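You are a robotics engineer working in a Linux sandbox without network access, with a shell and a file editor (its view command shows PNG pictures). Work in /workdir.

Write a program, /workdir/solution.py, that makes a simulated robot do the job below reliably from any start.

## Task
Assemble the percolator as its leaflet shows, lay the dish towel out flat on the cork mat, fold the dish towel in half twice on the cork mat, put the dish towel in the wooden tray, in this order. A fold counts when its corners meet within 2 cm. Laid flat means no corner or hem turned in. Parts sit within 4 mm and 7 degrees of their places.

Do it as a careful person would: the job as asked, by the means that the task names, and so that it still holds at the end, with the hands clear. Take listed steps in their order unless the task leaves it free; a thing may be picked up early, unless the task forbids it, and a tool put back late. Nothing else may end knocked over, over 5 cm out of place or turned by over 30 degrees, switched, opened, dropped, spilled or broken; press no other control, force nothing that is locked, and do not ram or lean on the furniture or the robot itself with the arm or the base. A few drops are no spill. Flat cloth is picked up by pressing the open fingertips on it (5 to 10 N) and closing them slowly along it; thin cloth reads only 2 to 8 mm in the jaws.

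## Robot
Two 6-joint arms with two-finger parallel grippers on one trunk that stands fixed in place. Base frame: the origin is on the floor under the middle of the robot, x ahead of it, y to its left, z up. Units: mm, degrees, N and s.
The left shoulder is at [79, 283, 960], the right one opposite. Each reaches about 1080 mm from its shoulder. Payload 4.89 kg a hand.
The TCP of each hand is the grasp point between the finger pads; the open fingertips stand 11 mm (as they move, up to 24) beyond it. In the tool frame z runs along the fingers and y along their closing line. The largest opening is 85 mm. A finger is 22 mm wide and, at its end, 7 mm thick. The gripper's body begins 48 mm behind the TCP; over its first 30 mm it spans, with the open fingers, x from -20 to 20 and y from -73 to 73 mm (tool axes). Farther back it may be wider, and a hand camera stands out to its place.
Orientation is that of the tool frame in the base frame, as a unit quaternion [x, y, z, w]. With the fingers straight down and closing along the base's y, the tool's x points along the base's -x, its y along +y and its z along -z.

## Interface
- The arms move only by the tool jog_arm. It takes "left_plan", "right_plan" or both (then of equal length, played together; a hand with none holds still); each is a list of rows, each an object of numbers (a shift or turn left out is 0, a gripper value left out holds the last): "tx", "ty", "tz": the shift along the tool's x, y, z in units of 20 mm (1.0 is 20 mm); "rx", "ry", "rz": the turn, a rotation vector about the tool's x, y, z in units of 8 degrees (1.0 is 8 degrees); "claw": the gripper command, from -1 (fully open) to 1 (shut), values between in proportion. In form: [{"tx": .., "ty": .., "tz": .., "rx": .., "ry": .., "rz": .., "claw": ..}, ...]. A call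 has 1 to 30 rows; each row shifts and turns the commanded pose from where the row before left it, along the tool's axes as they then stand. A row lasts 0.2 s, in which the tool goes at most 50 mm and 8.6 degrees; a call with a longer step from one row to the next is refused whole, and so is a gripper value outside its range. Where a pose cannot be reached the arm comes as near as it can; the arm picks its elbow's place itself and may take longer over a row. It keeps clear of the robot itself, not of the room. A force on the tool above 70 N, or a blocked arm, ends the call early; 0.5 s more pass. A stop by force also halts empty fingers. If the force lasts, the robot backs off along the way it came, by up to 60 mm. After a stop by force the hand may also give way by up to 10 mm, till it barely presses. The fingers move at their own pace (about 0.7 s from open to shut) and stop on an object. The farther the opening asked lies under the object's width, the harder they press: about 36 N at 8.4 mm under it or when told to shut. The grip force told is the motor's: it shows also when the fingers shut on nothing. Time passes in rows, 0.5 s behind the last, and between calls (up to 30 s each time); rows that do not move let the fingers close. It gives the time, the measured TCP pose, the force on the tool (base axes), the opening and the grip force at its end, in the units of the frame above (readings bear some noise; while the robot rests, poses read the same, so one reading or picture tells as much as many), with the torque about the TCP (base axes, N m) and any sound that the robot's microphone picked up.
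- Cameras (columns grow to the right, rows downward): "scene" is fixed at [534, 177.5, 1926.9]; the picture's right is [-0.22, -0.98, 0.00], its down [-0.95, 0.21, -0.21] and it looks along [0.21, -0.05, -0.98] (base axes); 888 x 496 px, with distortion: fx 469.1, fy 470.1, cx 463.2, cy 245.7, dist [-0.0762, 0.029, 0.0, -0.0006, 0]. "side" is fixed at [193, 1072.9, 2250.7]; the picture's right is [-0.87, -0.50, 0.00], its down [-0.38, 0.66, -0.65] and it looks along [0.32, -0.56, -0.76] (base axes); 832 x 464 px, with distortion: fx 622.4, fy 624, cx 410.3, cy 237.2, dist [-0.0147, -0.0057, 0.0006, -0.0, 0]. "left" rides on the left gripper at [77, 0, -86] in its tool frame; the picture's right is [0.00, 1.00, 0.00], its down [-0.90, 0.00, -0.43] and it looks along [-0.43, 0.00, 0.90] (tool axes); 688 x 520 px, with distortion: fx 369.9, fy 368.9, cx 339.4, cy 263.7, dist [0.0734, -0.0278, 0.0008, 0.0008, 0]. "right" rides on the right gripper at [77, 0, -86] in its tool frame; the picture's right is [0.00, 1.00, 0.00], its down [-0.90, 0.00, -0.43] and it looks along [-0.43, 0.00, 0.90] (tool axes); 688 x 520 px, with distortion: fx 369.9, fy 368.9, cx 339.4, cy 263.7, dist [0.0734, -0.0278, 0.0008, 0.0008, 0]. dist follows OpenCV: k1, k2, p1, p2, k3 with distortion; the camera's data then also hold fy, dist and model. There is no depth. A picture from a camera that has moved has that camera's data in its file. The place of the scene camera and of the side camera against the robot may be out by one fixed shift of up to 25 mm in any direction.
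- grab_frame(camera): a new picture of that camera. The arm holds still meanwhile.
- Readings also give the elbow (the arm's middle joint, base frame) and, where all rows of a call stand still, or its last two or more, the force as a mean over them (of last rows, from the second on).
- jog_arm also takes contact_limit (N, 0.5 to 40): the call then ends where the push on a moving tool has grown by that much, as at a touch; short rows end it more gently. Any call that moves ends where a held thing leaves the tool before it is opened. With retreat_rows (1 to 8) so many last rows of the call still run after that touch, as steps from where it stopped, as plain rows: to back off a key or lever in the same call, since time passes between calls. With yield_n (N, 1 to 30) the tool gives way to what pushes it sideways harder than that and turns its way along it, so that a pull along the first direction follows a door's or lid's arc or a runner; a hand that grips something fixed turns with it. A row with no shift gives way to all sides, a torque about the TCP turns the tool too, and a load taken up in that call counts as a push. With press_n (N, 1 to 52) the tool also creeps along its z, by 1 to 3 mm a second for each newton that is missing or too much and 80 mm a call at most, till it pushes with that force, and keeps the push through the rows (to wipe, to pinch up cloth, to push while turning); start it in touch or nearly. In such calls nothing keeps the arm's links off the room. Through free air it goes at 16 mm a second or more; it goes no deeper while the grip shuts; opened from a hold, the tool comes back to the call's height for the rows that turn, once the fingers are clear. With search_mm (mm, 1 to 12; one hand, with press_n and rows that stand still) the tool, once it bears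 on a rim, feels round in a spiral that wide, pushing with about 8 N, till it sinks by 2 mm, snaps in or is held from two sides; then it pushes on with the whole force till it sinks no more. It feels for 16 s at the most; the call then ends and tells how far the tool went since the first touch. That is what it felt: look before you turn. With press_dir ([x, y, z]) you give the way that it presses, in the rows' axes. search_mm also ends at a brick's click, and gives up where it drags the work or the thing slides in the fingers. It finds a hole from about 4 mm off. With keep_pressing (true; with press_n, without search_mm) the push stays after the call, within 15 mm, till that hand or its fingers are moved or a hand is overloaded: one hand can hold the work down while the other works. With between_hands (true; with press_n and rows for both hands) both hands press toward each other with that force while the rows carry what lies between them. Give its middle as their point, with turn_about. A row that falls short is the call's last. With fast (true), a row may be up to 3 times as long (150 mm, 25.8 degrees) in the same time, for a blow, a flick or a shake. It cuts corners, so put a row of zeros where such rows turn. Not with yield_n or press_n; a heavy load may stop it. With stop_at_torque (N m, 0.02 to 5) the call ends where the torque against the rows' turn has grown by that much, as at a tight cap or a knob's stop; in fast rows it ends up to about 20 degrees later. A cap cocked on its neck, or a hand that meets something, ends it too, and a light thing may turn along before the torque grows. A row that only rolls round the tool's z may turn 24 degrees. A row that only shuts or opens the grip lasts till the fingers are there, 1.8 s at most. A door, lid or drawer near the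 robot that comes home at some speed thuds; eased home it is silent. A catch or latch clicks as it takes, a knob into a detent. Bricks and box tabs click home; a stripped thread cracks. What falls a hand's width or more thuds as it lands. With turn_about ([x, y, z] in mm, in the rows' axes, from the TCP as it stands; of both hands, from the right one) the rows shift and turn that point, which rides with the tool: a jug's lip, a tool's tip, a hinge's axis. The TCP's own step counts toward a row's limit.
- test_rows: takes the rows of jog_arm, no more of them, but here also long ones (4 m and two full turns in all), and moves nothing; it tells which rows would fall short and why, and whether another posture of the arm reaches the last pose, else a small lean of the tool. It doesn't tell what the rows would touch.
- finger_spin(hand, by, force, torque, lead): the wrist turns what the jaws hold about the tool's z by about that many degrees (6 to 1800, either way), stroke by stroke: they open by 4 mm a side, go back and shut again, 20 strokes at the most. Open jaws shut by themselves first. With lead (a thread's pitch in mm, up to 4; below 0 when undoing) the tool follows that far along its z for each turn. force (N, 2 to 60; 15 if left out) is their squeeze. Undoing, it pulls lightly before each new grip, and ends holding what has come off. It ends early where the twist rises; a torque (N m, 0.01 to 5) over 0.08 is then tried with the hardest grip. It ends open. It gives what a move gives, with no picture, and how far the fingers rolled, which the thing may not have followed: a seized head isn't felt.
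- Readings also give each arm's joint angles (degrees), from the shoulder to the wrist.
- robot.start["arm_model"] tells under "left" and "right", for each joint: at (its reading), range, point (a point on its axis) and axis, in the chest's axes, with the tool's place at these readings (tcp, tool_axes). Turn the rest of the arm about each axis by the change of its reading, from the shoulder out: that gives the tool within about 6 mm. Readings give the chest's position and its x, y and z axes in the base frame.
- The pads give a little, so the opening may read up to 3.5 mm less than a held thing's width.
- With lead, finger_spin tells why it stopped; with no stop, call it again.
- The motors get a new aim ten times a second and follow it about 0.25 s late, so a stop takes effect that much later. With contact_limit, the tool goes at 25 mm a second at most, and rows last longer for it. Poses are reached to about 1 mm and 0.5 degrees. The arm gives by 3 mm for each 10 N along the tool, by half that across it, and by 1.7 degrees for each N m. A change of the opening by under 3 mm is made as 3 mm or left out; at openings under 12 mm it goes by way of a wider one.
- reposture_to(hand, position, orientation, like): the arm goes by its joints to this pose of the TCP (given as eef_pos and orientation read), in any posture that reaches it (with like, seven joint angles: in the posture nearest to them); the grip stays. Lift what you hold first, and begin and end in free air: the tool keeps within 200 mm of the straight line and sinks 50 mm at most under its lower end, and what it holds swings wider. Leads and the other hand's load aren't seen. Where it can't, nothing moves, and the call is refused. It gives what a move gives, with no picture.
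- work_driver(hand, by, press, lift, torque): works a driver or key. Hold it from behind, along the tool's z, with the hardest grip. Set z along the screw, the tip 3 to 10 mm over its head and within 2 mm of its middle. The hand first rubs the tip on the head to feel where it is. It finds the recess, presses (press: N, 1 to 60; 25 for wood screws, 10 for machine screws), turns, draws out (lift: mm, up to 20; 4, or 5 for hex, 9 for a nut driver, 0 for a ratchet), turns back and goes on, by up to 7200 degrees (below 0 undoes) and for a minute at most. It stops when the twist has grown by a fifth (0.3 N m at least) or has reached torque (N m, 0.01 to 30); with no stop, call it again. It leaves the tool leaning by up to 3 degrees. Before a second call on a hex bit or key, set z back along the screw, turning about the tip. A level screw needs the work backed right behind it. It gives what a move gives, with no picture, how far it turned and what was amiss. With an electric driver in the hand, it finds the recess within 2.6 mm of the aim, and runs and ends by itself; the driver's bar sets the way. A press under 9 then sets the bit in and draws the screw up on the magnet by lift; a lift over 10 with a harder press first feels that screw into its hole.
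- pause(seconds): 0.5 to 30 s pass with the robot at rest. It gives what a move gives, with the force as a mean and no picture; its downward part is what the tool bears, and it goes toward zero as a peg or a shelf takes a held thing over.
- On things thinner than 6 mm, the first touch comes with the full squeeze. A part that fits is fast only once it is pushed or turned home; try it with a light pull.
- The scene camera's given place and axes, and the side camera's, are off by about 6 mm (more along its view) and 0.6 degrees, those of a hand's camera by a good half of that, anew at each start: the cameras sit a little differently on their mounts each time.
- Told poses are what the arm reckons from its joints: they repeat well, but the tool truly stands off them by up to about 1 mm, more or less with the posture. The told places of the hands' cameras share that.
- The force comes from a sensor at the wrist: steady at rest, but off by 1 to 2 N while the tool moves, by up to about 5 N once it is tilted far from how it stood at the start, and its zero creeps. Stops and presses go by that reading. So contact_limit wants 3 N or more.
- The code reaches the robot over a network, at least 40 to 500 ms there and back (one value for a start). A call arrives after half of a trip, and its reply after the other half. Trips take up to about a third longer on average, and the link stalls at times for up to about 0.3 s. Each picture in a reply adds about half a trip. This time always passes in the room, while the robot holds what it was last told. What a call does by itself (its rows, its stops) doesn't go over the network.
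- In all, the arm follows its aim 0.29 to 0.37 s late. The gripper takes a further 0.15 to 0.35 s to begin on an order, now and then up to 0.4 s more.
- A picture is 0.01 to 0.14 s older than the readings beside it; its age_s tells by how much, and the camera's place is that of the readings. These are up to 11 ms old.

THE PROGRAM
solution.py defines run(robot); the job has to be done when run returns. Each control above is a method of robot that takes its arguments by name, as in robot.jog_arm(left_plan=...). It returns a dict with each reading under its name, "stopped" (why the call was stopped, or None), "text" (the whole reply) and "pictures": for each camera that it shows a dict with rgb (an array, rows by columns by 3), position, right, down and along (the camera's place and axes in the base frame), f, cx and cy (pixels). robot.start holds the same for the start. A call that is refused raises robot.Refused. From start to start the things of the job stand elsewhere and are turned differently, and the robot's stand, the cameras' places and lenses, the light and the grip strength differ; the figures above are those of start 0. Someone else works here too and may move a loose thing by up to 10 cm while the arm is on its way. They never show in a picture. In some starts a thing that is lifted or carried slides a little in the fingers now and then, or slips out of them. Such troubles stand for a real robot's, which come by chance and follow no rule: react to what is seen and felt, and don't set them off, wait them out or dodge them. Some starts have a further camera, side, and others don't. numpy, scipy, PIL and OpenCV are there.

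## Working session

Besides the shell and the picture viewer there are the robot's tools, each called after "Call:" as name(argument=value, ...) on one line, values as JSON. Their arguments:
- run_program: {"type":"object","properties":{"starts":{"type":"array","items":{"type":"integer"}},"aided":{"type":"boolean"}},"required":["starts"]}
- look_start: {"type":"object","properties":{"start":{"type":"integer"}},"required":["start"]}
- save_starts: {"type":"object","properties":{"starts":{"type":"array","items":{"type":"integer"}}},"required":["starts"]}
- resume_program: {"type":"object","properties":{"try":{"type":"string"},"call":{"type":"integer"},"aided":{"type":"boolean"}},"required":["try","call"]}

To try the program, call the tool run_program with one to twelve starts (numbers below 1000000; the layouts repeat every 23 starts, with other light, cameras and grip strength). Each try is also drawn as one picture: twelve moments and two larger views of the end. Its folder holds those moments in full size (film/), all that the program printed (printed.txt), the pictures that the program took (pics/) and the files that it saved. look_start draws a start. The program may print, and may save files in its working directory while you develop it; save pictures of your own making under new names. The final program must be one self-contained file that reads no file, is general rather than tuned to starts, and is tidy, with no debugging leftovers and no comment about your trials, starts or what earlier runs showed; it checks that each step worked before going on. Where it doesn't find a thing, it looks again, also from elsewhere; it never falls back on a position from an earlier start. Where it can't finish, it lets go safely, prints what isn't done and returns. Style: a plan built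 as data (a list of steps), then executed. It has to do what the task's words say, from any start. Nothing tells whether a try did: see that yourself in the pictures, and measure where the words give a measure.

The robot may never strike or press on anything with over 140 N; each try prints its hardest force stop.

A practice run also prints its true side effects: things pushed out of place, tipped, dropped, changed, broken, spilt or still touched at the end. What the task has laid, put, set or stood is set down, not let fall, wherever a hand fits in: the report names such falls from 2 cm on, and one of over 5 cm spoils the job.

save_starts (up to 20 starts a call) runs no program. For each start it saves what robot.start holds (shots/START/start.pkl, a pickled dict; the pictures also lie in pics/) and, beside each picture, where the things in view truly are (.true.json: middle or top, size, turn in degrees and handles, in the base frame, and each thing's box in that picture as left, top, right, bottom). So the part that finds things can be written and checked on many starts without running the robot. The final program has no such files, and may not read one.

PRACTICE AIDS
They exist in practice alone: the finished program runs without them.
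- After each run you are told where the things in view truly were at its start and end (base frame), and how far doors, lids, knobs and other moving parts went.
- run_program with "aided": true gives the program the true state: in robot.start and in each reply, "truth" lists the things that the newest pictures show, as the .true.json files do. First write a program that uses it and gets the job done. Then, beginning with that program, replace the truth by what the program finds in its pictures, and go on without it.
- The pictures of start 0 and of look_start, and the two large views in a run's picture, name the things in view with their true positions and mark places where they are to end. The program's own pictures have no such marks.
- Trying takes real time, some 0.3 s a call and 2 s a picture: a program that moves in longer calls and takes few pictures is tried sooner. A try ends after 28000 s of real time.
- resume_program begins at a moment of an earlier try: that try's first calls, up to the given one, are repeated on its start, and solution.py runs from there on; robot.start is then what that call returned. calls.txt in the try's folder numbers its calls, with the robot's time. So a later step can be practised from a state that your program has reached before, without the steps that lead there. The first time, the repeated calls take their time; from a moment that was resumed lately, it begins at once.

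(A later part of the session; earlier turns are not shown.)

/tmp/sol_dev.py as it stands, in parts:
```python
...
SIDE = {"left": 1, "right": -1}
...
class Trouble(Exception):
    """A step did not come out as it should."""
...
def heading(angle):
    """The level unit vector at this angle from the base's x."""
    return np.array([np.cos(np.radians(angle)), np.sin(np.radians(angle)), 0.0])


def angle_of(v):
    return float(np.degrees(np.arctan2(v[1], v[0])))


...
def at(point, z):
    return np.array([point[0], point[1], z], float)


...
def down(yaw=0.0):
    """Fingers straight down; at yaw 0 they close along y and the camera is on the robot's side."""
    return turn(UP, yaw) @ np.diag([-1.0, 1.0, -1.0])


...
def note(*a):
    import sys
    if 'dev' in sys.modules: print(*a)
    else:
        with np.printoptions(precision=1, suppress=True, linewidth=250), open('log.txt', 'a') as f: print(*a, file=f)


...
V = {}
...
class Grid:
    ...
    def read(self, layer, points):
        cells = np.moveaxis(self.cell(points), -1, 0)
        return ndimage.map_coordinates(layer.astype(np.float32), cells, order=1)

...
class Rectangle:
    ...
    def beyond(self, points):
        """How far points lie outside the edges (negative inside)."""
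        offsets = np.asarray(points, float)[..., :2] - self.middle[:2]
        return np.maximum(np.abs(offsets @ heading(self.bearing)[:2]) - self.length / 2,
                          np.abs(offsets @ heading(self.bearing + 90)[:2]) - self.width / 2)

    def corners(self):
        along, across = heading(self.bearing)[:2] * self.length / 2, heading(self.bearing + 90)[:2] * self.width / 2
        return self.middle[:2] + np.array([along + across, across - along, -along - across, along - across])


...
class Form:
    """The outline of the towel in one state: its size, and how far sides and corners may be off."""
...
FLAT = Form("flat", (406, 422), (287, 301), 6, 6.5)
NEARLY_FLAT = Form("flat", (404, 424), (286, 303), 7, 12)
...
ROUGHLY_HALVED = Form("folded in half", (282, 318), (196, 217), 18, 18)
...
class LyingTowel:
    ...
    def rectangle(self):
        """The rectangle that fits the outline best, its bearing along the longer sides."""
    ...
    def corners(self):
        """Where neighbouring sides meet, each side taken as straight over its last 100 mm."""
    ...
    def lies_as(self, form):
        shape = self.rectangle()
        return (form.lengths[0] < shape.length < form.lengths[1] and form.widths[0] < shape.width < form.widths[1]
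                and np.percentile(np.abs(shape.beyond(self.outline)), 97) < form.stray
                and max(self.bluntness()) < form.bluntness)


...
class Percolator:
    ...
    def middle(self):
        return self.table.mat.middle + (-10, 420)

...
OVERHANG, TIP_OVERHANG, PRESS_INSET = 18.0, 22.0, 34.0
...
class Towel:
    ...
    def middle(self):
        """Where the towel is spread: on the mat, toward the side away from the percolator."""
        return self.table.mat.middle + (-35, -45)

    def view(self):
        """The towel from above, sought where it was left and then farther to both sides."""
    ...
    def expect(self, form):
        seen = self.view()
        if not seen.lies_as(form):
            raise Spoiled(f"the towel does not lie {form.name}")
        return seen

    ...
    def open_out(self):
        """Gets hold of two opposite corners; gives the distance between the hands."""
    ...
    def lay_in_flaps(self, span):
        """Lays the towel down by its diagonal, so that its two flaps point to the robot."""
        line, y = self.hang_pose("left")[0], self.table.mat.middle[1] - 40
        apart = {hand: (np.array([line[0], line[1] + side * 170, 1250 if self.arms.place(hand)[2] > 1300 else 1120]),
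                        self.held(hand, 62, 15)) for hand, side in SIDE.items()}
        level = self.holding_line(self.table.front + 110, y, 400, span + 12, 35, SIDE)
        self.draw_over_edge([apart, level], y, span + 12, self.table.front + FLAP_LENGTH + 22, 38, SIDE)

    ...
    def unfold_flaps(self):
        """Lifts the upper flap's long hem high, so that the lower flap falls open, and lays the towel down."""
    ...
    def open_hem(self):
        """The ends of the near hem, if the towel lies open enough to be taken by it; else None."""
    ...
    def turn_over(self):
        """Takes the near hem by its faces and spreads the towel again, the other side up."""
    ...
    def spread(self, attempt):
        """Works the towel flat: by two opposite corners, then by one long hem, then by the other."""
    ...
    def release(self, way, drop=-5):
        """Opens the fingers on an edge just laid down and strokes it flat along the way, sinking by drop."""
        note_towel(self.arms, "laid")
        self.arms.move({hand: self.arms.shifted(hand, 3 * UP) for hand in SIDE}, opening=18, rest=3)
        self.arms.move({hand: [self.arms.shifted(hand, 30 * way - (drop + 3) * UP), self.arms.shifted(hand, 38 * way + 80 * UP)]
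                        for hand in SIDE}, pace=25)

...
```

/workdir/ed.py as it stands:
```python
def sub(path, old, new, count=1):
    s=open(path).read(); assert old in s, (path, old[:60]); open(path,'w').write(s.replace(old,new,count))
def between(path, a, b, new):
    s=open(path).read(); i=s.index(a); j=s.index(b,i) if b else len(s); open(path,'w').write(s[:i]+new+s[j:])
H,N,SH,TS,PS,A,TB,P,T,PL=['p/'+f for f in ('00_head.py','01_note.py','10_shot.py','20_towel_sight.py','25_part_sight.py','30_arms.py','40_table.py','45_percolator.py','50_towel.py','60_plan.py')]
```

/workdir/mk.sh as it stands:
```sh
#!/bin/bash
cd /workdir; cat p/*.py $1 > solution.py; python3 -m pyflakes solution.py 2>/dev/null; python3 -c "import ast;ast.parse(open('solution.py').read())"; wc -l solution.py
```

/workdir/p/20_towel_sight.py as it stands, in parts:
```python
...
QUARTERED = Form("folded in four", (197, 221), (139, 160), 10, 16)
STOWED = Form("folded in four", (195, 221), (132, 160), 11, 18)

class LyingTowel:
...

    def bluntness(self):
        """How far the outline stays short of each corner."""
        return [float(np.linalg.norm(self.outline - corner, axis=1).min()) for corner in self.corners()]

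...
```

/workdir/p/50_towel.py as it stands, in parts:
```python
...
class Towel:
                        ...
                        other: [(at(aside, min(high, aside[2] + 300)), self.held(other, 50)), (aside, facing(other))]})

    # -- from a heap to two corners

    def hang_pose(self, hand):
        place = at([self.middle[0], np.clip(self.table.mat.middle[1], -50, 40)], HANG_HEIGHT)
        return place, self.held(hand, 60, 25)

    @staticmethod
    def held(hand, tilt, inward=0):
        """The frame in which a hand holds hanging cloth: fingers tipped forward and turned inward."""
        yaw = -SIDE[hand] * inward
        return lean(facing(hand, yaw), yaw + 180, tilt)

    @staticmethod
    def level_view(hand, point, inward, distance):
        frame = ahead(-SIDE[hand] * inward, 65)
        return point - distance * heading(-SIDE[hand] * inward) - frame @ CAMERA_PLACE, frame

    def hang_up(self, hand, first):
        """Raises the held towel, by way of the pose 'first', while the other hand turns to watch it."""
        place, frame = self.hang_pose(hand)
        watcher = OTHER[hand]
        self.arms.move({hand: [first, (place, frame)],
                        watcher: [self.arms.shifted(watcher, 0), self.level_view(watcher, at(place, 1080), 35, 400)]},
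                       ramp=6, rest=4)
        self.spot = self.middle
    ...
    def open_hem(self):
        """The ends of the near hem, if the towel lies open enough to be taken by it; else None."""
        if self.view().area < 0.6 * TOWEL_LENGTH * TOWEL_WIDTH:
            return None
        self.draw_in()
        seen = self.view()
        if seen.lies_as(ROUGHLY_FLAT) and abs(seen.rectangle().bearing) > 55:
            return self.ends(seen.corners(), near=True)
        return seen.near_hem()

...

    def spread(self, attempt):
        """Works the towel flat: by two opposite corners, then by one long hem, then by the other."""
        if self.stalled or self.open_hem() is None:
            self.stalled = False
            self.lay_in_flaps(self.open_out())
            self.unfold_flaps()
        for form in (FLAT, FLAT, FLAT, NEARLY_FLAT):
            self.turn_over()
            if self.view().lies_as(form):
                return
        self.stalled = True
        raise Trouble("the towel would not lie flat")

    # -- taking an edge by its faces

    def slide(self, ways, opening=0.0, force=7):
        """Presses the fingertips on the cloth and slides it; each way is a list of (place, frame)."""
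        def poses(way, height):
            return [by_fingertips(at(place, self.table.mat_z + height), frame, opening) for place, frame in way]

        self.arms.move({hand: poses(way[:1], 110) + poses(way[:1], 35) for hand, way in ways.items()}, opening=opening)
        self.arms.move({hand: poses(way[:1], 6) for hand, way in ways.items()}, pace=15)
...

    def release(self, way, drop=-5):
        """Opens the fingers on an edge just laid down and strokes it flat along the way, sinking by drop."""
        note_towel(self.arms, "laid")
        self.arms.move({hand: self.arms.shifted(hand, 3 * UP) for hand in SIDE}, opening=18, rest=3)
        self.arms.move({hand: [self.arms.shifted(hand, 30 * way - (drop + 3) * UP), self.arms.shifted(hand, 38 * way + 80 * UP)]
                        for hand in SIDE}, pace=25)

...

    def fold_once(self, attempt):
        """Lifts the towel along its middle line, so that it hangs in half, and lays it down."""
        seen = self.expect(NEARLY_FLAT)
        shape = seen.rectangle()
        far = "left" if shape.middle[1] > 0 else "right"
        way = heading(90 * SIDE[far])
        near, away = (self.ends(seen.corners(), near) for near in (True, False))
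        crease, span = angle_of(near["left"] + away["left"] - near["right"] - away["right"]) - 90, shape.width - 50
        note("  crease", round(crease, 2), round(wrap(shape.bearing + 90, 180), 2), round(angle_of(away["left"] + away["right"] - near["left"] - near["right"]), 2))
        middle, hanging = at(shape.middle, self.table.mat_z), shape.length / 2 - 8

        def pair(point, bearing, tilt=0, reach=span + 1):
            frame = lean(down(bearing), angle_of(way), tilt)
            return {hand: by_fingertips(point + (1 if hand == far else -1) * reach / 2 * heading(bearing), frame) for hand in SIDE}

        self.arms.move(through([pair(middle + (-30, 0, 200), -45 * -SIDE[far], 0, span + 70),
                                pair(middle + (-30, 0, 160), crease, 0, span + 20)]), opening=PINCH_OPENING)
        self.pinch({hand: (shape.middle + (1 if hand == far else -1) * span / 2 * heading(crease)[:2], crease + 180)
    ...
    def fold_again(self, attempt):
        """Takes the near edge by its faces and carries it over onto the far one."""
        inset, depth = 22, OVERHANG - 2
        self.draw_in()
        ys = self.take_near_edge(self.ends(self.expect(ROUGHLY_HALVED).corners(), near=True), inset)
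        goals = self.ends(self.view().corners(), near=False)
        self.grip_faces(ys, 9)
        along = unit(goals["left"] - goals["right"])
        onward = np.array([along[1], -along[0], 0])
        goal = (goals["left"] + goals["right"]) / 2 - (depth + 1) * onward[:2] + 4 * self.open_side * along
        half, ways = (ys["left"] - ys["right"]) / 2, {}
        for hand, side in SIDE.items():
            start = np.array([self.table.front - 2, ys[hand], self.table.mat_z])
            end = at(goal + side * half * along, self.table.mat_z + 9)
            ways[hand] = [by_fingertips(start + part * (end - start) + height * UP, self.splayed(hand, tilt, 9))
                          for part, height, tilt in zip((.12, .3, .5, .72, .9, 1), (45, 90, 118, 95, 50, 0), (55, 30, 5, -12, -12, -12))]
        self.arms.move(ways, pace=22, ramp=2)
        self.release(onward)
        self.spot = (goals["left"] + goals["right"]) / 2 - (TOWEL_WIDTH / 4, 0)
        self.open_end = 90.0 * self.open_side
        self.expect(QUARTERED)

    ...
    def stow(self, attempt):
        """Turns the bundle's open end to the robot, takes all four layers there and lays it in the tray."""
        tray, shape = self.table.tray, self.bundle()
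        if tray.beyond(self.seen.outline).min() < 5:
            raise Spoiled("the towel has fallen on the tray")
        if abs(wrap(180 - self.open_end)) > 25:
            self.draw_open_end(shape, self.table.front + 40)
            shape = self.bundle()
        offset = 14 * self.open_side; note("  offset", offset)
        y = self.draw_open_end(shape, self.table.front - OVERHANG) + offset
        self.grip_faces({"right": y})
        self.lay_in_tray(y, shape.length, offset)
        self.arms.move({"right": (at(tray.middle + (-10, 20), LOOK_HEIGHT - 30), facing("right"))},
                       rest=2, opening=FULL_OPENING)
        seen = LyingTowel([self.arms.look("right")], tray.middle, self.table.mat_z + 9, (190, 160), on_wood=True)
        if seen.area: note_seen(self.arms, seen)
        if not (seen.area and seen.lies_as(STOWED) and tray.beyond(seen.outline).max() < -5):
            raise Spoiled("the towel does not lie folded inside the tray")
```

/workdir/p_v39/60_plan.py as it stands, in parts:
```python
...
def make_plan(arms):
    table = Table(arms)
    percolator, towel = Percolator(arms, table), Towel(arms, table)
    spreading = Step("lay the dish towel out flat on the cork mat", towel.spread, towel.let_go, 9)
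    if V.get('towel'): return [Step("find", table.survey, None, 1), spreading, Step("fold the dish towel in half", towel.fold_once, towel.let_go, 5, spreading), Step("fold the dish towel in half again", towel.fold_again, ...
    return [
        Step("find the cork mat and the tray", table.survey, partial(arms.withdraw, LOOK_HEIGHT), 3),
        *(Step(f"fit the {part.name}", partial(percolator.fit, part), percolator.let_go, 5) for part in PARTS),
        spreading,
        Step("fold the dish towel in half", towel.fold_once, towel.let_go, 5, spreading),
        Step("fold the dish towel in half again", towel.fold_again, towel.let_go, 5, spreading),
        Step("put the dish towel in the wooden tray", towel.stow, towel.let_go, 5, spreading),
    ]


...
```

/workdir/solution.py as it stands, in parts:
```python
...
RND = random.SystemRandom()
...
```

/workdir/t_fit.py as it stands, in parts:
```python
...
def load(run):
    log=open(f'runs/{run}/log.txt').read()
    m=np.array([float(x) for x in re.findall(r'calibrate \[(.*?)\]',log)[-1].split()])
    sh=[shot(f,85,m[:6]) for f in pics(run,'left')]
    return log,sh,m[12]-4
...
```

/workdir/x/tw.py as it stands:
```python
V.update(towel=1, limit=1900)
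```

View /workdir/v/m.png

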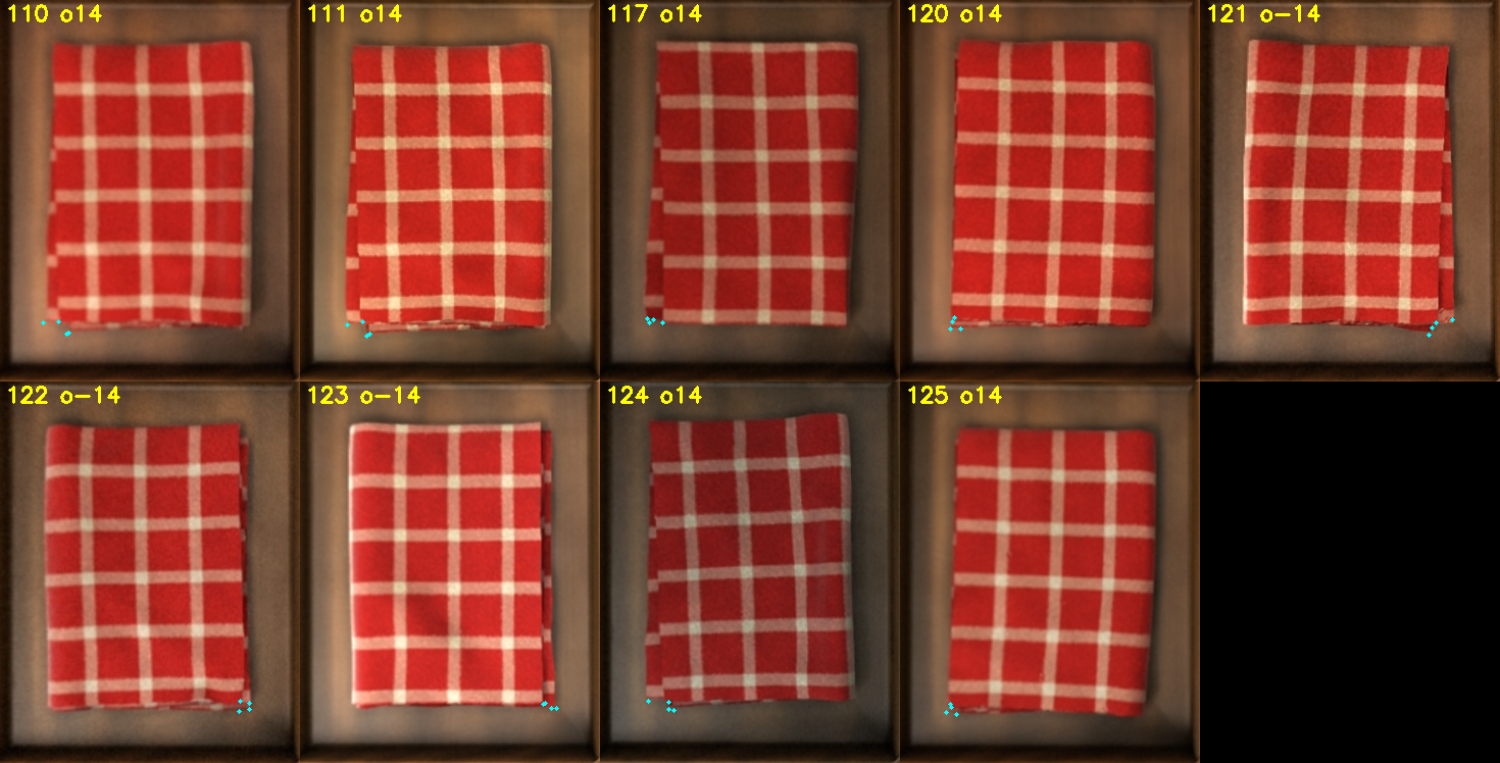

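```bash
cd /workdir && cat > t_f2.py <<'E'
import glob,re,sys,ast,numpy as np
np.set_printoptions(linewidth=220)
for run in sys.argv[1:]:
  for d in sorted(glob.glob(f'runs/{run}_start*')):
    txt=open(d+'/log.txt').read()
    for blk in re.findall(r'STEP fold the dish towel in half again \d\n(.*?)(?=STEP|END|$)',txt,re.S):
        pre=txt[:txt.index(blk)]
        T=[(t,np.array(ast.literal_eval(c),float)) for t,c in re.findall(r'TOWEL (\w+) (\[\[.*?\]\])',blk)]
        H=[np.array(ast.literal_eval(c),float) for c in re.findall(r'TOWEL view (\[\[.*?\]\])',pre)]
        if len(T)<5 or len(H)<2: continue
        F=H[-2]; Hh=H[-1]; s=1 if F[:,1].mean()>0 else -1
        o=sorted(range(4),key=lambda k:(F[k,0]>F[:,0].mean(), s*F[k,1]>s*F[:,1].mean()))
        print(d[5:8],d[14:],'H',Hh[o,0].astype(int),*[f"{t}{C[o,0].astype(int)}"+(f"z{(C[o[:2],2]-740).astype(int)}" if t in('slid','held','laid') else '') for t,C in T[-5:] if not (t=='view' and C is T[-4][1])])
E
python3 t_f2.py 038 039 040 | tr -s ' '
```

```text
038 100 H [627 611 915 908] slid[585 574 873 867]z[ 1 -9] held[581 574 872 866]z[5 5] laid[862 858 877 871]z[19 28] view[870 873 879 873]
038 101 H [625 617 920 912] slid[579 573 873 866]z[ -1 -10] held[579 572 873 866]z[5 5] laid[858 859 878 871]z[19 28] view[871 870 881 873]
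038 102 H [621 613 914 895] slid[578 573 871 852]z[ 0 -9] held[577 572 871 852]z[5 5] laid[856 856 875 856]z[20 28] view[869 872 877 858]
038 103 H [624 618 917 913] slid[576 573 871 866]z[ 1 -8] held[575 572 869 864]z[5 5] laid[859 859 873 869]z[28 34] view[877 878 874 869]
038 104 H [625 619 916 896] slid[576 572 869 849]z[-1 -7] held[575 571 869 849]z[5 5] laid[854 854 874 853]z[23 29] view[873 874 883 861]
038 105 H [624 616 917 911] slid[578 573 873 866]z[-2 -9] held[578 572 873 866]z[5 5] laid[857 856 877 869]z[19 27] view[867 867 878 871]
038 106 H [624 614 915 909] slid[581 573 873 867]z[ 0 -8] held[581 572 870 864]z[5 5] laid[859 859 881 873]z[19 30] view[874 874 883 876]
038 107 H [616 626 912 918] slid[573 583 869 875]z[-1 -1] held[573 583 868 875]z[5 2] laid[859 857 876 881]z[29 23] view[886 870 879 884]
038 108 H [626 617 918 911] slid[579 572 872 865]z[ 0 -8] held[578 570 871 865]z[5 2] laid[859 859 875 868]z[20 26] view[870 870 874 867]
039 111 H [630 618 918 914] slid[584 577 874 871]z[20 -9] held[580 575 872 869]z[5 5] laid[860 861 877 873]z[19 26] view[871 872 877 873]
039 112 H [624 619 919 913] slid[576 573 871 865]z[-3 -9] held[575 571 871 865]z[5 5] laid[857 857 876 869]z[27 32] view[874 872 875 869]
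039 113 H [625 613 918 908] slid[585 577 879 869]z[ 4 -9] held[585 575 876 866]z[4 4] laid[865 865 881 872]z[18 28] view[877 879 881 871]
039 114 H [626 618 919 910] slid[578 574 871 863]z[ 1 -11] held[576 571 871 863]z[8 1] laid[862 858 875 866]z[20 28] view[874 872 876 867]
039 115 H [617 602 912 897] slid[580 571 875 860]z[ 0 -15] held[579 566 875 859]z[5 2] laid[859 861 877 860]z[25 35] view[874 881 877 860]
039 116 H [627 618 916 914] slid[579 570 870 868]z[6 1] held[579 571 869 867]z[5 6] laid[857 857 871 869]z[20 30] view[870 874 873 870]
039 118 H [617 624 912 919] slid[573 580 869 875]z[3 0] held[573 581 868 874]z[5 2] laid[859 857 876 882]z[28 25] view[878 866 876 881]
039 119 H [619 626 915 919] slid[573 580 869 873]z[ 0 -1] held[573 581 869 873]z[5 3] laid[858 857 872 876]z[26 23] view[878 866 875 878]
039 120 H [622 619 918 916] slid[575 575 869 867]z[ -6 -12] held[573 576 869 867]z[5 3] laid[856 855 871 870]z[21 21] view[867 867 872 870]
039 121 H [626 618 919 909] slid[578 571 873 864]z[14 5] held[576 572 873 864]z[5 5] laid[859 858 876 868]z[22 29] view[887 887 893 881]
040 110 H [619 626 914 920] slid[572 580 868 875]z[1 0] held[573 580 861 868]z[5 3] laid[860 858 865 872]z[32 27] view[884 873 866 873]
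040 111 H [617 625 914 920] slid[572 580 870 875]z[1 0] held[573 580 862 869]z[5 3] laid[861 860 868 874]z[30 26] view[886 876 871 876]
040 117 H [618 622 911 918] slid[575 579 867 874]z[-6 -5] held[572 579 867 874]z[6 4] laid[861 860 877 884]z[29 28] view[879 870 877 883]
040 120 H [622 615 918 910] slid[579 576 874 867]z[ -2 -11] held[577 573 873 865]z[5 5] laid[858 857 873 866]z[21 28] view[870 870 874 866]
040 121 H [618 625 912 920] slid[575 580 867 875]z[-9 -6] held[572 580 860 867]z[5 3] laid[859 857 865 872]z[31 26] view[876 865 862 869]
040 122 H [623 619 919 912] slid[577 573 872 865]z[-3 -6] held[575 572 872 865]z[5 5] laid[861 859 879 872]z[27 32] view[876 874 878 871]
040 123 H [625 620 919 915] slid[578 576 872 868]z[-1 -9] held[578 573 871 868]z[5 5] laid[857 857 878 874]z[20 27] view[870 868 880 876]
040 124 H [617 626 913 919] slid[572 581 869 874]z[-1 -1] held[572 581 860 867]z[6 3] laid[860 857 867 873]z[31 25] view[884 870 866 873]
040 125 H [629 615 918 910] slid[583 572 874 867]z[-1 -7] held[580 571 872 866]z[4 5] laid[859 858 878 870]z[20 29] view[869 872 879 871]
```

```bash
cd /workdir && for d in runs/040_start1{10,11,17,21,24,20,22} runs/039_start11{8,9} runs/038_start107; do echo $d; awk '/STEP fold the dish towel in half again/{f=1} /STEP put/{f=0} f' $d/log.txt | grep -A1 "grip_faces" | tail -2 | cut -c1-120; done; awk '/STEP fold the dish towel in half again/{f=1} /STEP put/{f=0} f' runs/040_start110/log.txt | cut -c1-200
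```

```text
runs/040_start110
 . grip_faces r979 t210  l[565,38,746] w64.4 r[567,-134,749] w64.4
 . grip r990 t212  l[565,38,746] w2.3 r[567,-134,750] w2.3
runs/040_start111
 . grip_faces r1045 t240  l[565,41,746] w64.4 r[565,-131,750] w64.1
 . grip r1051 t242  l[565,41,746] w2.5 r[565,-131,750] w2.5
runs/040_start117
 . grip_faces r982 t220  l[563,34,747] w64.1 r[564,-132,751] w64.4
 . grip r992 t221  l[563,34,747] w2.3 r[564,-132,751] w2.3
runs/040_start121
 . grip_faces r1118 t240  l[565,129,750] w64.5 r[565,-40,746] w64.0
 . grip r1125 t242  l[565,129,751] w2.3 r[565,-41,746] w2.3
runs/040_start124
 . grip_faces r1047 t226  l[565,39,747] w64.0 r[565,-132,750] w64.4
 . grip r1058 t228  l[565,39,746] w2.4 r[565,-131,750] w2.8
runs/040_start120
 . grip_faces r1155 t231  l[564,42,746] w63.9 r[566,-125,749] w63.9
 . grip r1164 t233  l[565,41,747] w2.8 r[566,-125,749] w2.8
runs/040_start122
 . grip_faces r1144 t254  l[564,126,751] w64.0 r[565,-41,747] w64.3
 . grip r1155 t256  l[564,126,751] w2.4 r[565,-40,747] w2.4
runs/039_start118
 . grip_faces r1637 t361  l[564,36,745] w64.5 r[564,-132,749] w64.5
 . grip r1649 t363  l[564,36,746] w2.5 r[564,-132,750] w2.5
runs/039_start119
 . grip_faces r1958 t379  l[563,39,747] w64.4 r[563,-135,750] w64.4
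 . grip r1971 t381  l[564,39,747] w2.3 r[564,-135,750] w2.3
runs/038_start107
 . grip_faces r1371 t360  l[565,38,746] w63.9 r[564,-135,751] w64.5
 . grip r1379 t363  l[565,38,746] w2.7 r[564,-135,750] w2.4
STEP fold the dish towel in half again 0
 . slide r938 t198  l[650,35,802] w0.0 r[651,-130,802] w0.0
 . slide r943 t199  l[652,35,773] w0.0 r[652,-131,773] w0.0
 . slide r961 t202  l[606,35,770] w0.0 r[606,-131,770] w0.0
 . slide r966 t203  l[605,36,826] w0.0 r[606,-131,826] w0.0
TOWEL slid [[875,53,745],[580,55,740],[572,58,741],[868,56,747]] 0.52 751.0 spread 303
 . overview r970 t205  l[702,80,1090] w85.1 r[702,-177,1090] w85.1
TOWEL view [[875,53,745],[580,55,740],[572,58,741],[868,56,747]] 0.52 751.0 spread 303
  seen [718. -48.] b-0 309x210 stray 3.6/6 area 0.54 blunt [6 7 6 2] True sides [295, 9, 296, 8, 303, 288]
 . grip_faces r979 t210  l[565,38,746] w64.4 r[567,-134,749] w64.4
 . grip r990 t212  l[565,38,746] w2.3 r[567,-134,750] w2.3
TOWEL held [[868,56,745],[580,55,743],[573,58,745],[861,60,747]] 0.51 756.0 spread 295
 . fold_again r1026 t217  l[861,41,781] w2.3 r[861,-131,778] w2.3
TOWEL laid [[872,57,745],[858,58,767],[860,62,772],[865,60,746]] 0.25 773.0 spread 30
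 . release r1035 t218  l[861,42,779] w18.5 r[861,-131,776] w17.5
 . release r1040 t220  l[896,43,860] w18.5 r[896,-132,856] w17.5
 . overview r1042 t222  l[780,80,1090] w84.8 r[781,-176,1090] w85.1
TOWEL view [[873,56,745],[873,58,752],[884,59,745],[866,59,746]] 0.27 769.0 spread 18
  seen [807. -46.] b90 209x153 stray 2.6/5 area 0.26 blunt [5 5 4 0] True sides [7, 13, 18, 8, 11, 9]
```

```bash
cd /workdir && cat > t_sh.py <<'E'
import glob,re,sys,ast,numpy as np
np.set_printoptions(linewidth=220)
ang=lambda v: np.degrees(np.arctan2(v[1],v[0]))
for run in sys.argv[1:]:
  for d in sorted(glob.glob(f'runs/{run}_start*')):
    txt=open(d+'/log.txt').read(); out=[]
    step=None
    for l in txt.split('\n'):
        if l.startswith('STEP'): step={'lay':'L','put':'S'}.get(l.split()[1],'F2' if 'again' in l else 'F1' if 'fold' in l else None)
        if l.startswith('  crease'): a=[float(x) for x in l.split()[1:]]; out.append('(seen %.2f)'%(a[0]-a[2]))
        if l.startswith('TOWEL view') and 'no truth' not in l:
            F=np.array(ast.literal_eval(l.split()[2]),float)
            if step=='L' and float(l.split()[3])>0.9:
                s=1 if F[:,1].mean()>0 else -1
                o=sorted(range(4),key=lambda k:(F[k,0]>F[:,0].mean(), F[k,1]>F[:,1].mean()))
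                nr,nl,fr,fl=F[o]; out.append('%.2f'%(ang(nl+fl-nr-fr)-90-ang(fl+fr-nl-nr))); last=F
                oo=sorted(range(4),key=lambda k:(F[k,0]>F[:,0].mean(), s*F[k,1]>s*F[:,1].mean()))
            if step=='F1': out.append(f's{s} F1 {(F[oo[1]]-F[oo[0]])[0]:.0f},{(F[oo[3]]-F[oo[2]])[0]:.0f} |')
    print(d[5:8],d[14:],*out)
E
python3 t_sh.py 038 039 040
```

```text
038 100 1.33 s1 F1 -16,-7 |
038 101 3.79 -1.15 s-1 F1 -8,-8 | -3.09 0.11 s-1 F1 -1,-1 |
038 102 12.69 -1.33 s-1 F1 -8,-19 |
038 103 -1.13 s-1 F1 -6,-4 |
038 104 -1.45 s-1 F1 -6,-20 | -6.31 0.60
038 105 2.66 3.35 4.29 3.42 -1.33 s-1 F1 -8,-6 |
038 106 2.88 -1.38 s-1 F1 -10,-6 | -9.56 1.69
038 107 1.39 s-1 F1 10,6 |
038 108 -1.19 s-1 F1 -9,-7 |
038 109 -7.12 -1.02
039 110 -1.28 s-1 F1 -27,-28 |
039 111 -2.00 s-1 F1 -12,-4 |
039 112 -0.50 s-1 F1 -5,-6 |
039 113 -1.63 s-1 F1 -12,-10 | 0.98
039 114 -1.24 s-1 F1 -8,-9 |
039 115 -0.62 -0.47 s-1 F1 -15,-15 | -1.22
039 116 2.04 -0.89 s-1 F1 -9,-2 |
039 117 10.01 -5.08 -5.08
039 118 0.40 s-1 F1 7,7 |
039 119 0.76 s-1 F1 7,4 |
039 120 -0.63 1.06 0.97 -0.22 s-1 F1 -3,-2 |
039 121 11.89 -4.87 -4.87 9.23 -3.40 0.71 s1 F1 -8,-10 |
040 109 -0.11 (seen -0.40) s1 F1 5,6 | -1.20 0.25
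040 110 -2.10 1.25 (seen 0.83) s-1 F1 7,6 |
040 111 -2.33 1.11 (seen 0.82) s-1 F1 8,6 |
040 117 -3.04 1.20 (seen 0.50) s-1 F1 4,7 |
040 120 -1.08 (seen -0.98) s-1 F1 -7,-8 |
040 121 -1.00 (seen -0.87) s1 F1 7,8 |
040 122 -0.18 0.49 (seen 0.46) s1 F1 -4,-7 |
040 123 1.29 (seen 1.01) s1 F1 -5,-4 |
040 124 -1.91 0.94 (seen 0.73) s-1 F1 9,6 |
040 125 -3.04 2.38 -1.76 (seen -1.17) s-1 F1 -14,-8 |
```

```bash
cd /workdir && python3 - <<'E'
import json,glob
for t in json.load(open(glob.glob('shots/0/pics/*scene.true.json')[0])): print(str(t)[:420])
E
cat lg3.py; ls runs/040_start110; cat runs/040_start110/printed.txt | tail -5
```

```text
time_s
things
import glob,re,sys
for d in sorted(glob.glob(f'runs/{sys.argv[1]}_start{sys.argv[2] if len(sys.argv)>2 else "*"}')):
    out=[]
    for l in open(d+'/log.txt'):
        l=l.rstrip()
        if l.startswith('STEP'):
            if re.match(r'STEP (fit|find).* 0$',l): continue
            out.append('\n #'+{'lay':'L','put':'S'}.get(l.split()[1],'F2' if 'again' in l else 'F1' if 'fold' in l else l[5:]))
        elif l.startswith('  seen'):
            m=re.search(r'(\d+x\d+) stray ([\d.]+)/\d+ area ([\d.]+) blunt \[(.*?)\]',l); a=float(m[3])
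            sides=re.search(r'sides \[(.*)\]',l); sides=[int(x) for x in sides[1].split(',')] if sides else [0]
            out.append('a%d'%(a*100) if float(m[2])>22 else '%s/s%d/b%d'%(m[1],float(m[2]),max(map(int,m[4].split())))+('(%d)'%max(sides) if max(sides)<60 else '(%d)'%max(sorted(sides)[:2]) if sorted(sides)[1]<60 else ''))
        elif l.startswith('TROUBLE'): out.append('!'+l[8:].replace('the ','').replace('towel','')[:34])
        elif l.startswith('  variant'): out.append('v'+l.split()[1])
        elif l.startswith('  offset') and len(l)<14: out.append('o'+l.split()[1])
        elif l.startswith('  smooth'): out.append('SM')
        elif 'left the tool' in l: out.append('SLIP')
        elif l.startswith(('END','EXC')): out.append(l[:8])
    print(d[9:],*out)
calls.txt
film
film.png
log.txt
pics
printed.txt
solution.py
The job is done.
```

```bash
cd /workdir && python3 - <<'E'
import glob,re,ast,numpy as np
for run in ('037','038','039','040'):
  for d in sorted(glob.glob(f'runs/{run}_start*')):
    txt=open(d+'/log.txt').read()
    for m in re.finditer(r'TOWEL view (\S+) (\S+) (\S+) spread (\d+)\n  seen \[.*?\] b\S+ (\d+)x(\d+) stray (\S+) area (\S+) blunt (\[.*?\])',txt):
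        if int(m[4])<60:
            st=re.findall(r'STEP (\w+)',txt[:m.start()])[-1]; lv='TOWEL level' in txt[txt.rfind('TOWEL view',0,m.start()):m.start()]
            if st=='fold' or lv: print(run,d[14:],'tray' if lv else 'F2  ',m[4],f'{m[5]}x{m[6]}',m[7],m[9])
E
```

```text
037 16 F2   11 209x152 2.2/5 [5 4 3 5]
037 3 F2   13 208x151 2.3/4 [1 1 1 3]
038 100 F2   15 207x151 1.9/4 [3 3 2 4]
038 100 tray 19 209x151 6.7/13 [2 5 0 1]
038 101 F2   14 209x151 2.6/4 [3 3 3 1]
038 101 tray 14 211x151 7.5/13 [6 9 1 2]
038 102 F2   24 209x151 2.4/5 [4 2 3 3]
038 102 tray 22 209x149 7.6/12 [6 9 1 2]
038 103 F2   13 209x152 2.1/4 [4 3 5 4]
038 103 tray 14 209x147 3.6/5 [1 5 2 3]
038 104 F2   27 208x150 2.3/4 [2 3 1 1]
038 104 tray 25 209x137 8.0/10 [8 3 2 3]
038 105 F2   14 208x150 2.5/4 [4 3 2 2]
038 105 tray 15 207x143 6.0/8 [7 2 0 2]
038 106 F2   11 208x150 2.8/5 [4 3 1 1]
038 106 tray 14 208x149 7.5/13 [9 7 0 2]
038 107 F2   16 209x152 2.8/4 [4 5 3 2]
038 107 tray 39 207x146 11.4/13 [ 2 12  1  3]
038 108 F2   12 209x151 2.4/5 [5 3 3 1]
038 108 tray 15 208x149 6.8/9 [7 5 1 2]
039 111 F2   14 208x150 2.0/4 [2 3 2 4]
039 111 tray 17 209x146 9.9/12 [6 1 1 1]
039 112 F2   14 209x150 1.7/4 [4 4 1 3]
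039 112 tray 14 208x145 4.9/6 [7 1 1 2]
039 113 F2   15 208x151 2.5/5 [3 4 2 4]
039 113 tray 19 213x154 9.8/12 [ 3 21  1  3]
039 114 F2   19 209x150 2.0/5 [4 3 3 1]
039 114 tray 22 209x152 8.0/9 [2 7 1 3]
039 115 F2   31 210x153 3.0/4 [4 4 1 5]
039 115 tray 36 209x146 11.2/13 [ 6 12  7  0]
039 116 F2   7 208x149 2.2/3 [2 2 4 2]
039 116 tray 14 209x144 11.9/13 [3 6 2 5]
039 118 F2   17 209x151 2.0/4 [4 3 2 4]
039 118 tray 13 208x147 9.6/11 [ 5 13  1  4]
039 119 F2   13 209x152 2.2/4 [4 5 3 3]
039 119 tray 12 206x144 3.7/5 [4 3 1 2]
039 120 F2   14 209x150 1.7/4 [3 2 3 3]
039 121 F2   13 208x150 2.4/4 [4 3 3 2]
040 110 F2   18 209x153 2.6/5 [5 5 4 0]
040 110 tray 20 206x142 3.0/7 [1 9 1 1]
040 111 F2   15 209x152 3.4/4 [3 4 1 4]
040 111 tray 18 205x144 3.9/7 [ 1 10  3  1]
040 117 F2   18 210x151 3.6/7 [1 3 8 6]
040 117 tray 12 190x147 3.6/8 [1 2 1 3]
040 120 F2   12 209x151 2.5/4 [4 1 4 3]
040 120 tray 12 207x146 2.6/4 [3 1 2 3]
040 121 F2   20 209x154 3.1/5 [3 4 5 6]
040 121 tray 25 206x147 4.3/7 [ 1  0 14  1]
040 122 F2   10 209x151 2.0/4 [2 2 3 5]
040 122 tray 13 205x145 3.1/5 [2 1 3 6]
040 123 F2   14 208x151 2.7/4 [4 4 2 2]
040 123 tray 11 201x144 7.0/11 [1 2 1 1]
040 124 F2   18 207x153 3.1/4 [4 5 4 3]
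040 124 tray 20 206x142 4.0/7 [ 2 12  1  2]
040 125 F2   15 211x151 3.1/5 [3 5 8 6]
040 125 tray 14 208x147 2.7/5 [3 3 2 2]
```

```bash
cd /workdir && python3 - <<'E'
import json,glob
for t in json.load(open(glob.glob('shots/0/pics/*scene.true.json')[0]))['things']: print(str(t)[:380])
E
python3 lg3.py 040
```

```text
{'name': 'coffee pot', 'centre': [943.0, 353.0, 797.0], 'size': [143.0, 86.0, 115.0], 'yaw': -134.0, 'tilt': 0, 'foot_top_z': [740.0, 855.0], 'box': [333, 171, 386, 218]}
{'name': 'pump stem', 'centre': [707.0, 452.0, 804.0], 'size': [74.0, 74.0, 128.0], 'yaw': -167.0, 'tilt': 0, 'foot_top_z': [740.0, 868.0], 'box': [328, 287, 359, 310]}
{'name': 'coffee basket', 'centre': [647.0, 350.0, 758.0], 'size': [58.0, 58.0, 36.0], 'yaw': 124.0, 'tilt': 0, 'foot_top_z': [740.0, 776.0], 'box': [374, 303, 400, 328]}
{'name': 'spreader plate', 'centre': [749.0, 311.0, 746.0], 'size': [58.0, 58.0, 12.0], 'yaw': 102.0, 'tilt': 0, 'foot_top_z': [740.0, 752.0], 'box': [385, 261, 408, 284]}
{'name': 'coffee pot lid', 'centre': [830.0, 506.0, 759.0], 'size': [90.0, 90.0, 39.0], 'yaw': 168.0, 'tilt': 0, 'foot_top_z': [740.0, 779.0], 'box': [298, 240, 333, 276]}
{'name': 'dish towel', 'centre': [829.0, 22.0, 765.0], 'corners': [[914.0, -83.0, 745.0], [949.0, -56.0, 747.0], [726.0, 111.0, 750.0], [711.0, 49.0, 758.0]], 'top_z': 812.0, 'own_corners': [[726.0, 111.0, 750.0], [790.0, 33.0, 745.0], [949.0, -56.0, 747.0], [806.0, -34.0, 760.0]], 'lies_open': 0.2, 'box': [474, 169, 533, 267]}
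{'name': 'cork mat', 'top': [810.0, -10.0, 744.0], 'size': [560.0, 400.0], 'yaw': -90.0}
{'name': 'wooden tray', 'top': [790.0, -433.0, 746.0], 'size': [210.0, 270.0], 'yaw': -90.0}
start109 
 #L a19 402x274/s18/b9 412x295/s4/b4 
 #F1 301x208/s4/b12(11) ! does not lie folded in half 
 #L 301x208/s4/b12(11) !no two opposite corners were caugh 
 #L 148x147/s20/b11 411x295/s5/b5 412x297/s4/b2 
 #F1 END ['fo
start110 
 #L a16 407x292/s9/b5 414x296/s2/b4 
 #F1 300x210/s1/b6(9) 
 #F2 309x210/s3/b7(9) 209x153/s2/b5(18) 
 #S 211x148/s2/b4(18) o14 206x142/s3/b9(20) END []
start111 
 #L a22 408x292/s6/b5 413x296/s3/b4 
 #F1 300x209/s2/b5(10) 
 #F2 309x210/s3/b7(9) 209x152/s3/b4(15) 
 #S 211x148/s2/b4(15) o14 205x144/s3/b10(18) END []
start117 
 #L a21 400x280/s16/b5 412x296/s3/b4 
 #F1 301x207/s2/b4(8) 
 #F2 310x208/s10/b7(8) 210x151/s3/b8(18) 
 #S 214x146/s2/b7(19) o14 190x147/s3/b3(12) ! does not lie folded inside tray 
 #L 218x164/s6/b9(12) !no two opposite corners were caugh 
 #L END ['la
start120 
 #L a16 397x258/s17/b5 411x295/s4/b2 
 #F1 302x206/s2/b6(8) 
 #F2 308x208/s3/b8(10) 209x151/s2/b4(12) 
 #S 212x144/s1/b3(10) o14 207x146/s2/b3(12) END []
start121 
 #L a19 a88 412x295/s3/b3 
 #F1 300x208/s2/b4(9) 
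 #F2 308x208/s4/b6(9) 209x154/s3/b6(20) 
 #S 211x148/s2/b4(20) o-14 206x147/s4/b14(25) END []
start122 
 #L a19 402x282/s16/b7 411x295/s3/b5 
 #F1 300x207/s2/b5(10) 
 #F2 307x209/s3/b6(10) 209x151/s2/b5(10) 
 #S 211x147/s2/b4(10) o-14 205x145/s3/b6(13) END []
start123 
 #L a19 397x277/s20/b5 412x295/s4/b3 
 #F1 299x208/s2/b3(5) 
 #F2 305x208/s11/b4(8) 208x151/s2/b4(14) 
 #S 211x147/s3/b8(14) o-14 201x144/s7/b2(11) END []
start124 
 #L a18 406x291/s8/b4 412x295/s3/b3 
 #F1 300x208/s2/b4(9) 
 #F2 309x209/s3/b7(9) 207x153/s3/b5(18) 
 #S 210x147/s2/b3(18) o14 206x142/s4/b12(20) END []
start125 
 #L 238x100/s17/b26 398x290/s18/b2 414x296/s2/b11 413x297/s3/b4 
 #F1 302x208/s3/b3(17) 
 #F2 308x209/s5/b6(13) 211x151/s3/b8(15) 
 #S 213x146/s3/b8(15) o14 208x147/s2/b3(14) END []
```

```bash
cd /workdir && cp -r p p_v40 && python3 - <<'E'
from ed import *
sub(TS,'STOWED = Form("folded in four", (195, 221), (132, 160), 11, 18)','STOWED = Form("folded in four", (184, 221), (132, 160), 12, 18)')
sub(TS,'''    def bluntness(self):''','''    def ends(self, near):
        """The left and the right one of the two near or the two far corners."""
        pair = sorted(self.corners(), key=lambda corner: corner[0], reverse=not near)[:2]
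        return dict(zip(SIDE, sorted(pair, key=lambda corner: -corner[1])))

    def middle_line(self):
        """The bearing from the near side's middle to the far side's, and how far that is from square to them."""
        close, far = self.ends(near=True), self.ends(near=False)
        bearing = angle_of(far["left"] + far["right"] - close["left"] - close["right"])
        return bearing, angle_of(close["left"] + far["left"] - close["right"] - far["right"]) - 90 - bearing

    def bluntness(self):''')
between(T,'''    @staticmethod
    def ends(corners, near):''','    def release(','')
sub(T,'return self.ends(seen.corners(), near=True)','return seen.ends(near=True)')
sub(T,'self.ends(self.expect(ROUGHLY_HALVED).corners(), near=True)','self.expect(ROUGHLY_HALVED).ends(near=True)')
sub(T,'self.ends(self.view().corners(), near=False)','self.view().ends(near=False)')
between(T,'''    def spread(self, attempt):''','    # -- taking an edge by','''    def spread(self, attempt):
        """Works the towel flat: by two opposite corners, then by one long hem, then by the other.

        The cloth lies a little askew, which shifts the layers of the first fold along its crease.
        It is left with that side up for which the second fold takes this shift back.
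        """
        if self.stalled or self.open_hem() is None:
            self.stalled = False
            self.lay_in_flaps(self.open_out())
            self.unfold_flaps()
        for form, any_side in [(FLAT, False)] * 4 + [(NEARLY_FLAT, False), (NEARLY_FLAT, True)]:
            self.turn_over()
            seen = self.view()
            note("  skew", round(SIDE[self.leading_hand(seen)] * seen.middle_line()[1], 2))
            if (seen.lies_as(form) and self.table.mat.beyond(seen.outline).max() < 0
                    and (any_side or SIDE[self.leading_hand(seen)] * seen.middle_line()[1] > 0)):
                return
        self.stalled = True
        raise Trouble("the towel would not lie flat")

''')
between(T,'''    def fold_once(self, attempt):''','        middle, hanging = at(','''    @staticmethod
    def leading_hand(seen):
        """The hand that reaches the flat towel's far hem; the first crease is carried toward its side."""
        return "left" if seen.middle[1] > 0 else "right"

    def fold_once(self, attempt):
        """Lifts the towel along its middle line, so that it hangs in half, and lays it down."""
        seen = self.expect(NEARLY_FLAT)
        shape, far, crease = seen.rectangle(), self.leading_hand(seen), seen.middle_line()[0]
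        way, span = heading(90 * SIDE[far]), shape.width - 50
''')
sub(T,'inset, depth = 22, OVERHANG - 2','inset, depth = 22, OVERHANG - 3')
sub(T,'- (depth + 1) * onward[:2] + 4 * self.open_side * along','- depth * onward[:2] + 6 * self.open_side * along')
sub(T,'offset = 14 * self.open_side; note("  offset", offset)','offset = 14 * self.open_side')
sub(PL,'''    if V.get('towel'): return [''','''    if V.get('towel'): return [''')
E
grep -n "note" p/[1-6]*.py | grep -v "^[^ ]* *note" ; grep -n "; *note" p/*.py | cut -c1-140; grep -n "V\b\|_t\.\|RND" p/[1-6]*.py | cut -c1-120
```

```text
p/50_towel.py:504:        if seen.area: note_seen(self.arms, seen)
p/60_plan.py:37:        if _t.time() - note_state.t0 > V.get('limit', 4500): break
p/50_towel.py:246:        note_towel(self.arms, "flaps"); note("  flap", hand, guess, self.arms.place(keeper), [(t.place, round(t.angle), ro
p/60_plan.py:20:    if V.get('towel'): return [Step("find", table.survey, None, 1), spreading, Step("fold the dish towel
p/60_plan.py:37:        if _t.time() - note_state.t0 > V.get('limit', 4500): break
p/60_plan.py:42:            if not V: print(f"Could not {step.aim}: {trouble}.")
```

```bash
cd /workdir && cat > final.py <<'E'
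import glob,re,ast
out=[]
for f in sorted(glob.glob('p/*.py')):
    if '01_note' in f: continue
    for l in open(f).read().split('\n')[:-1]:
        s=l.strip()
        if s.startswith(('note(','note_','if seen.area: note',"if V.get(",'if _t.time()')): continue
        out.append(l.replace('if not V: ',''))
txt=re.sub(r'\n{4,}','\n\n\n','\n'.join(out)).rstrip()+'\n'
assert not re.search(r'\bnote|\bV\b\.|RND|truth',txt)
ast.parse(txt); open('solution.py','w').write(txt)
print(len(txt.split('\n')),'lines; longest',max(map(len,txt.split('\n'))))
E
python3 final.py; python3 -m pyflakes solution.py; awk 'length>120{print FILENAME":"FNR": "length}' solution.py; ./mk.sh x/tw.py
```

```text
1579 lines; longest 137
solution.py:693: 125
solution.py:963: 123
solution.py:1400: 128
solution.py:1419: 131
solution.py:1434: 131
solution.py:1456: 137
solution.py:1505: 123
1668 solution.py
python3.13: No module named pyflakes
```

```bash
cd /workdir && echo "V.update(towel=1, limit=2300)" > x/tw.py && ./mk.sh x/tw.py 2>/dev/null
```

```text
1668 solution.py
```

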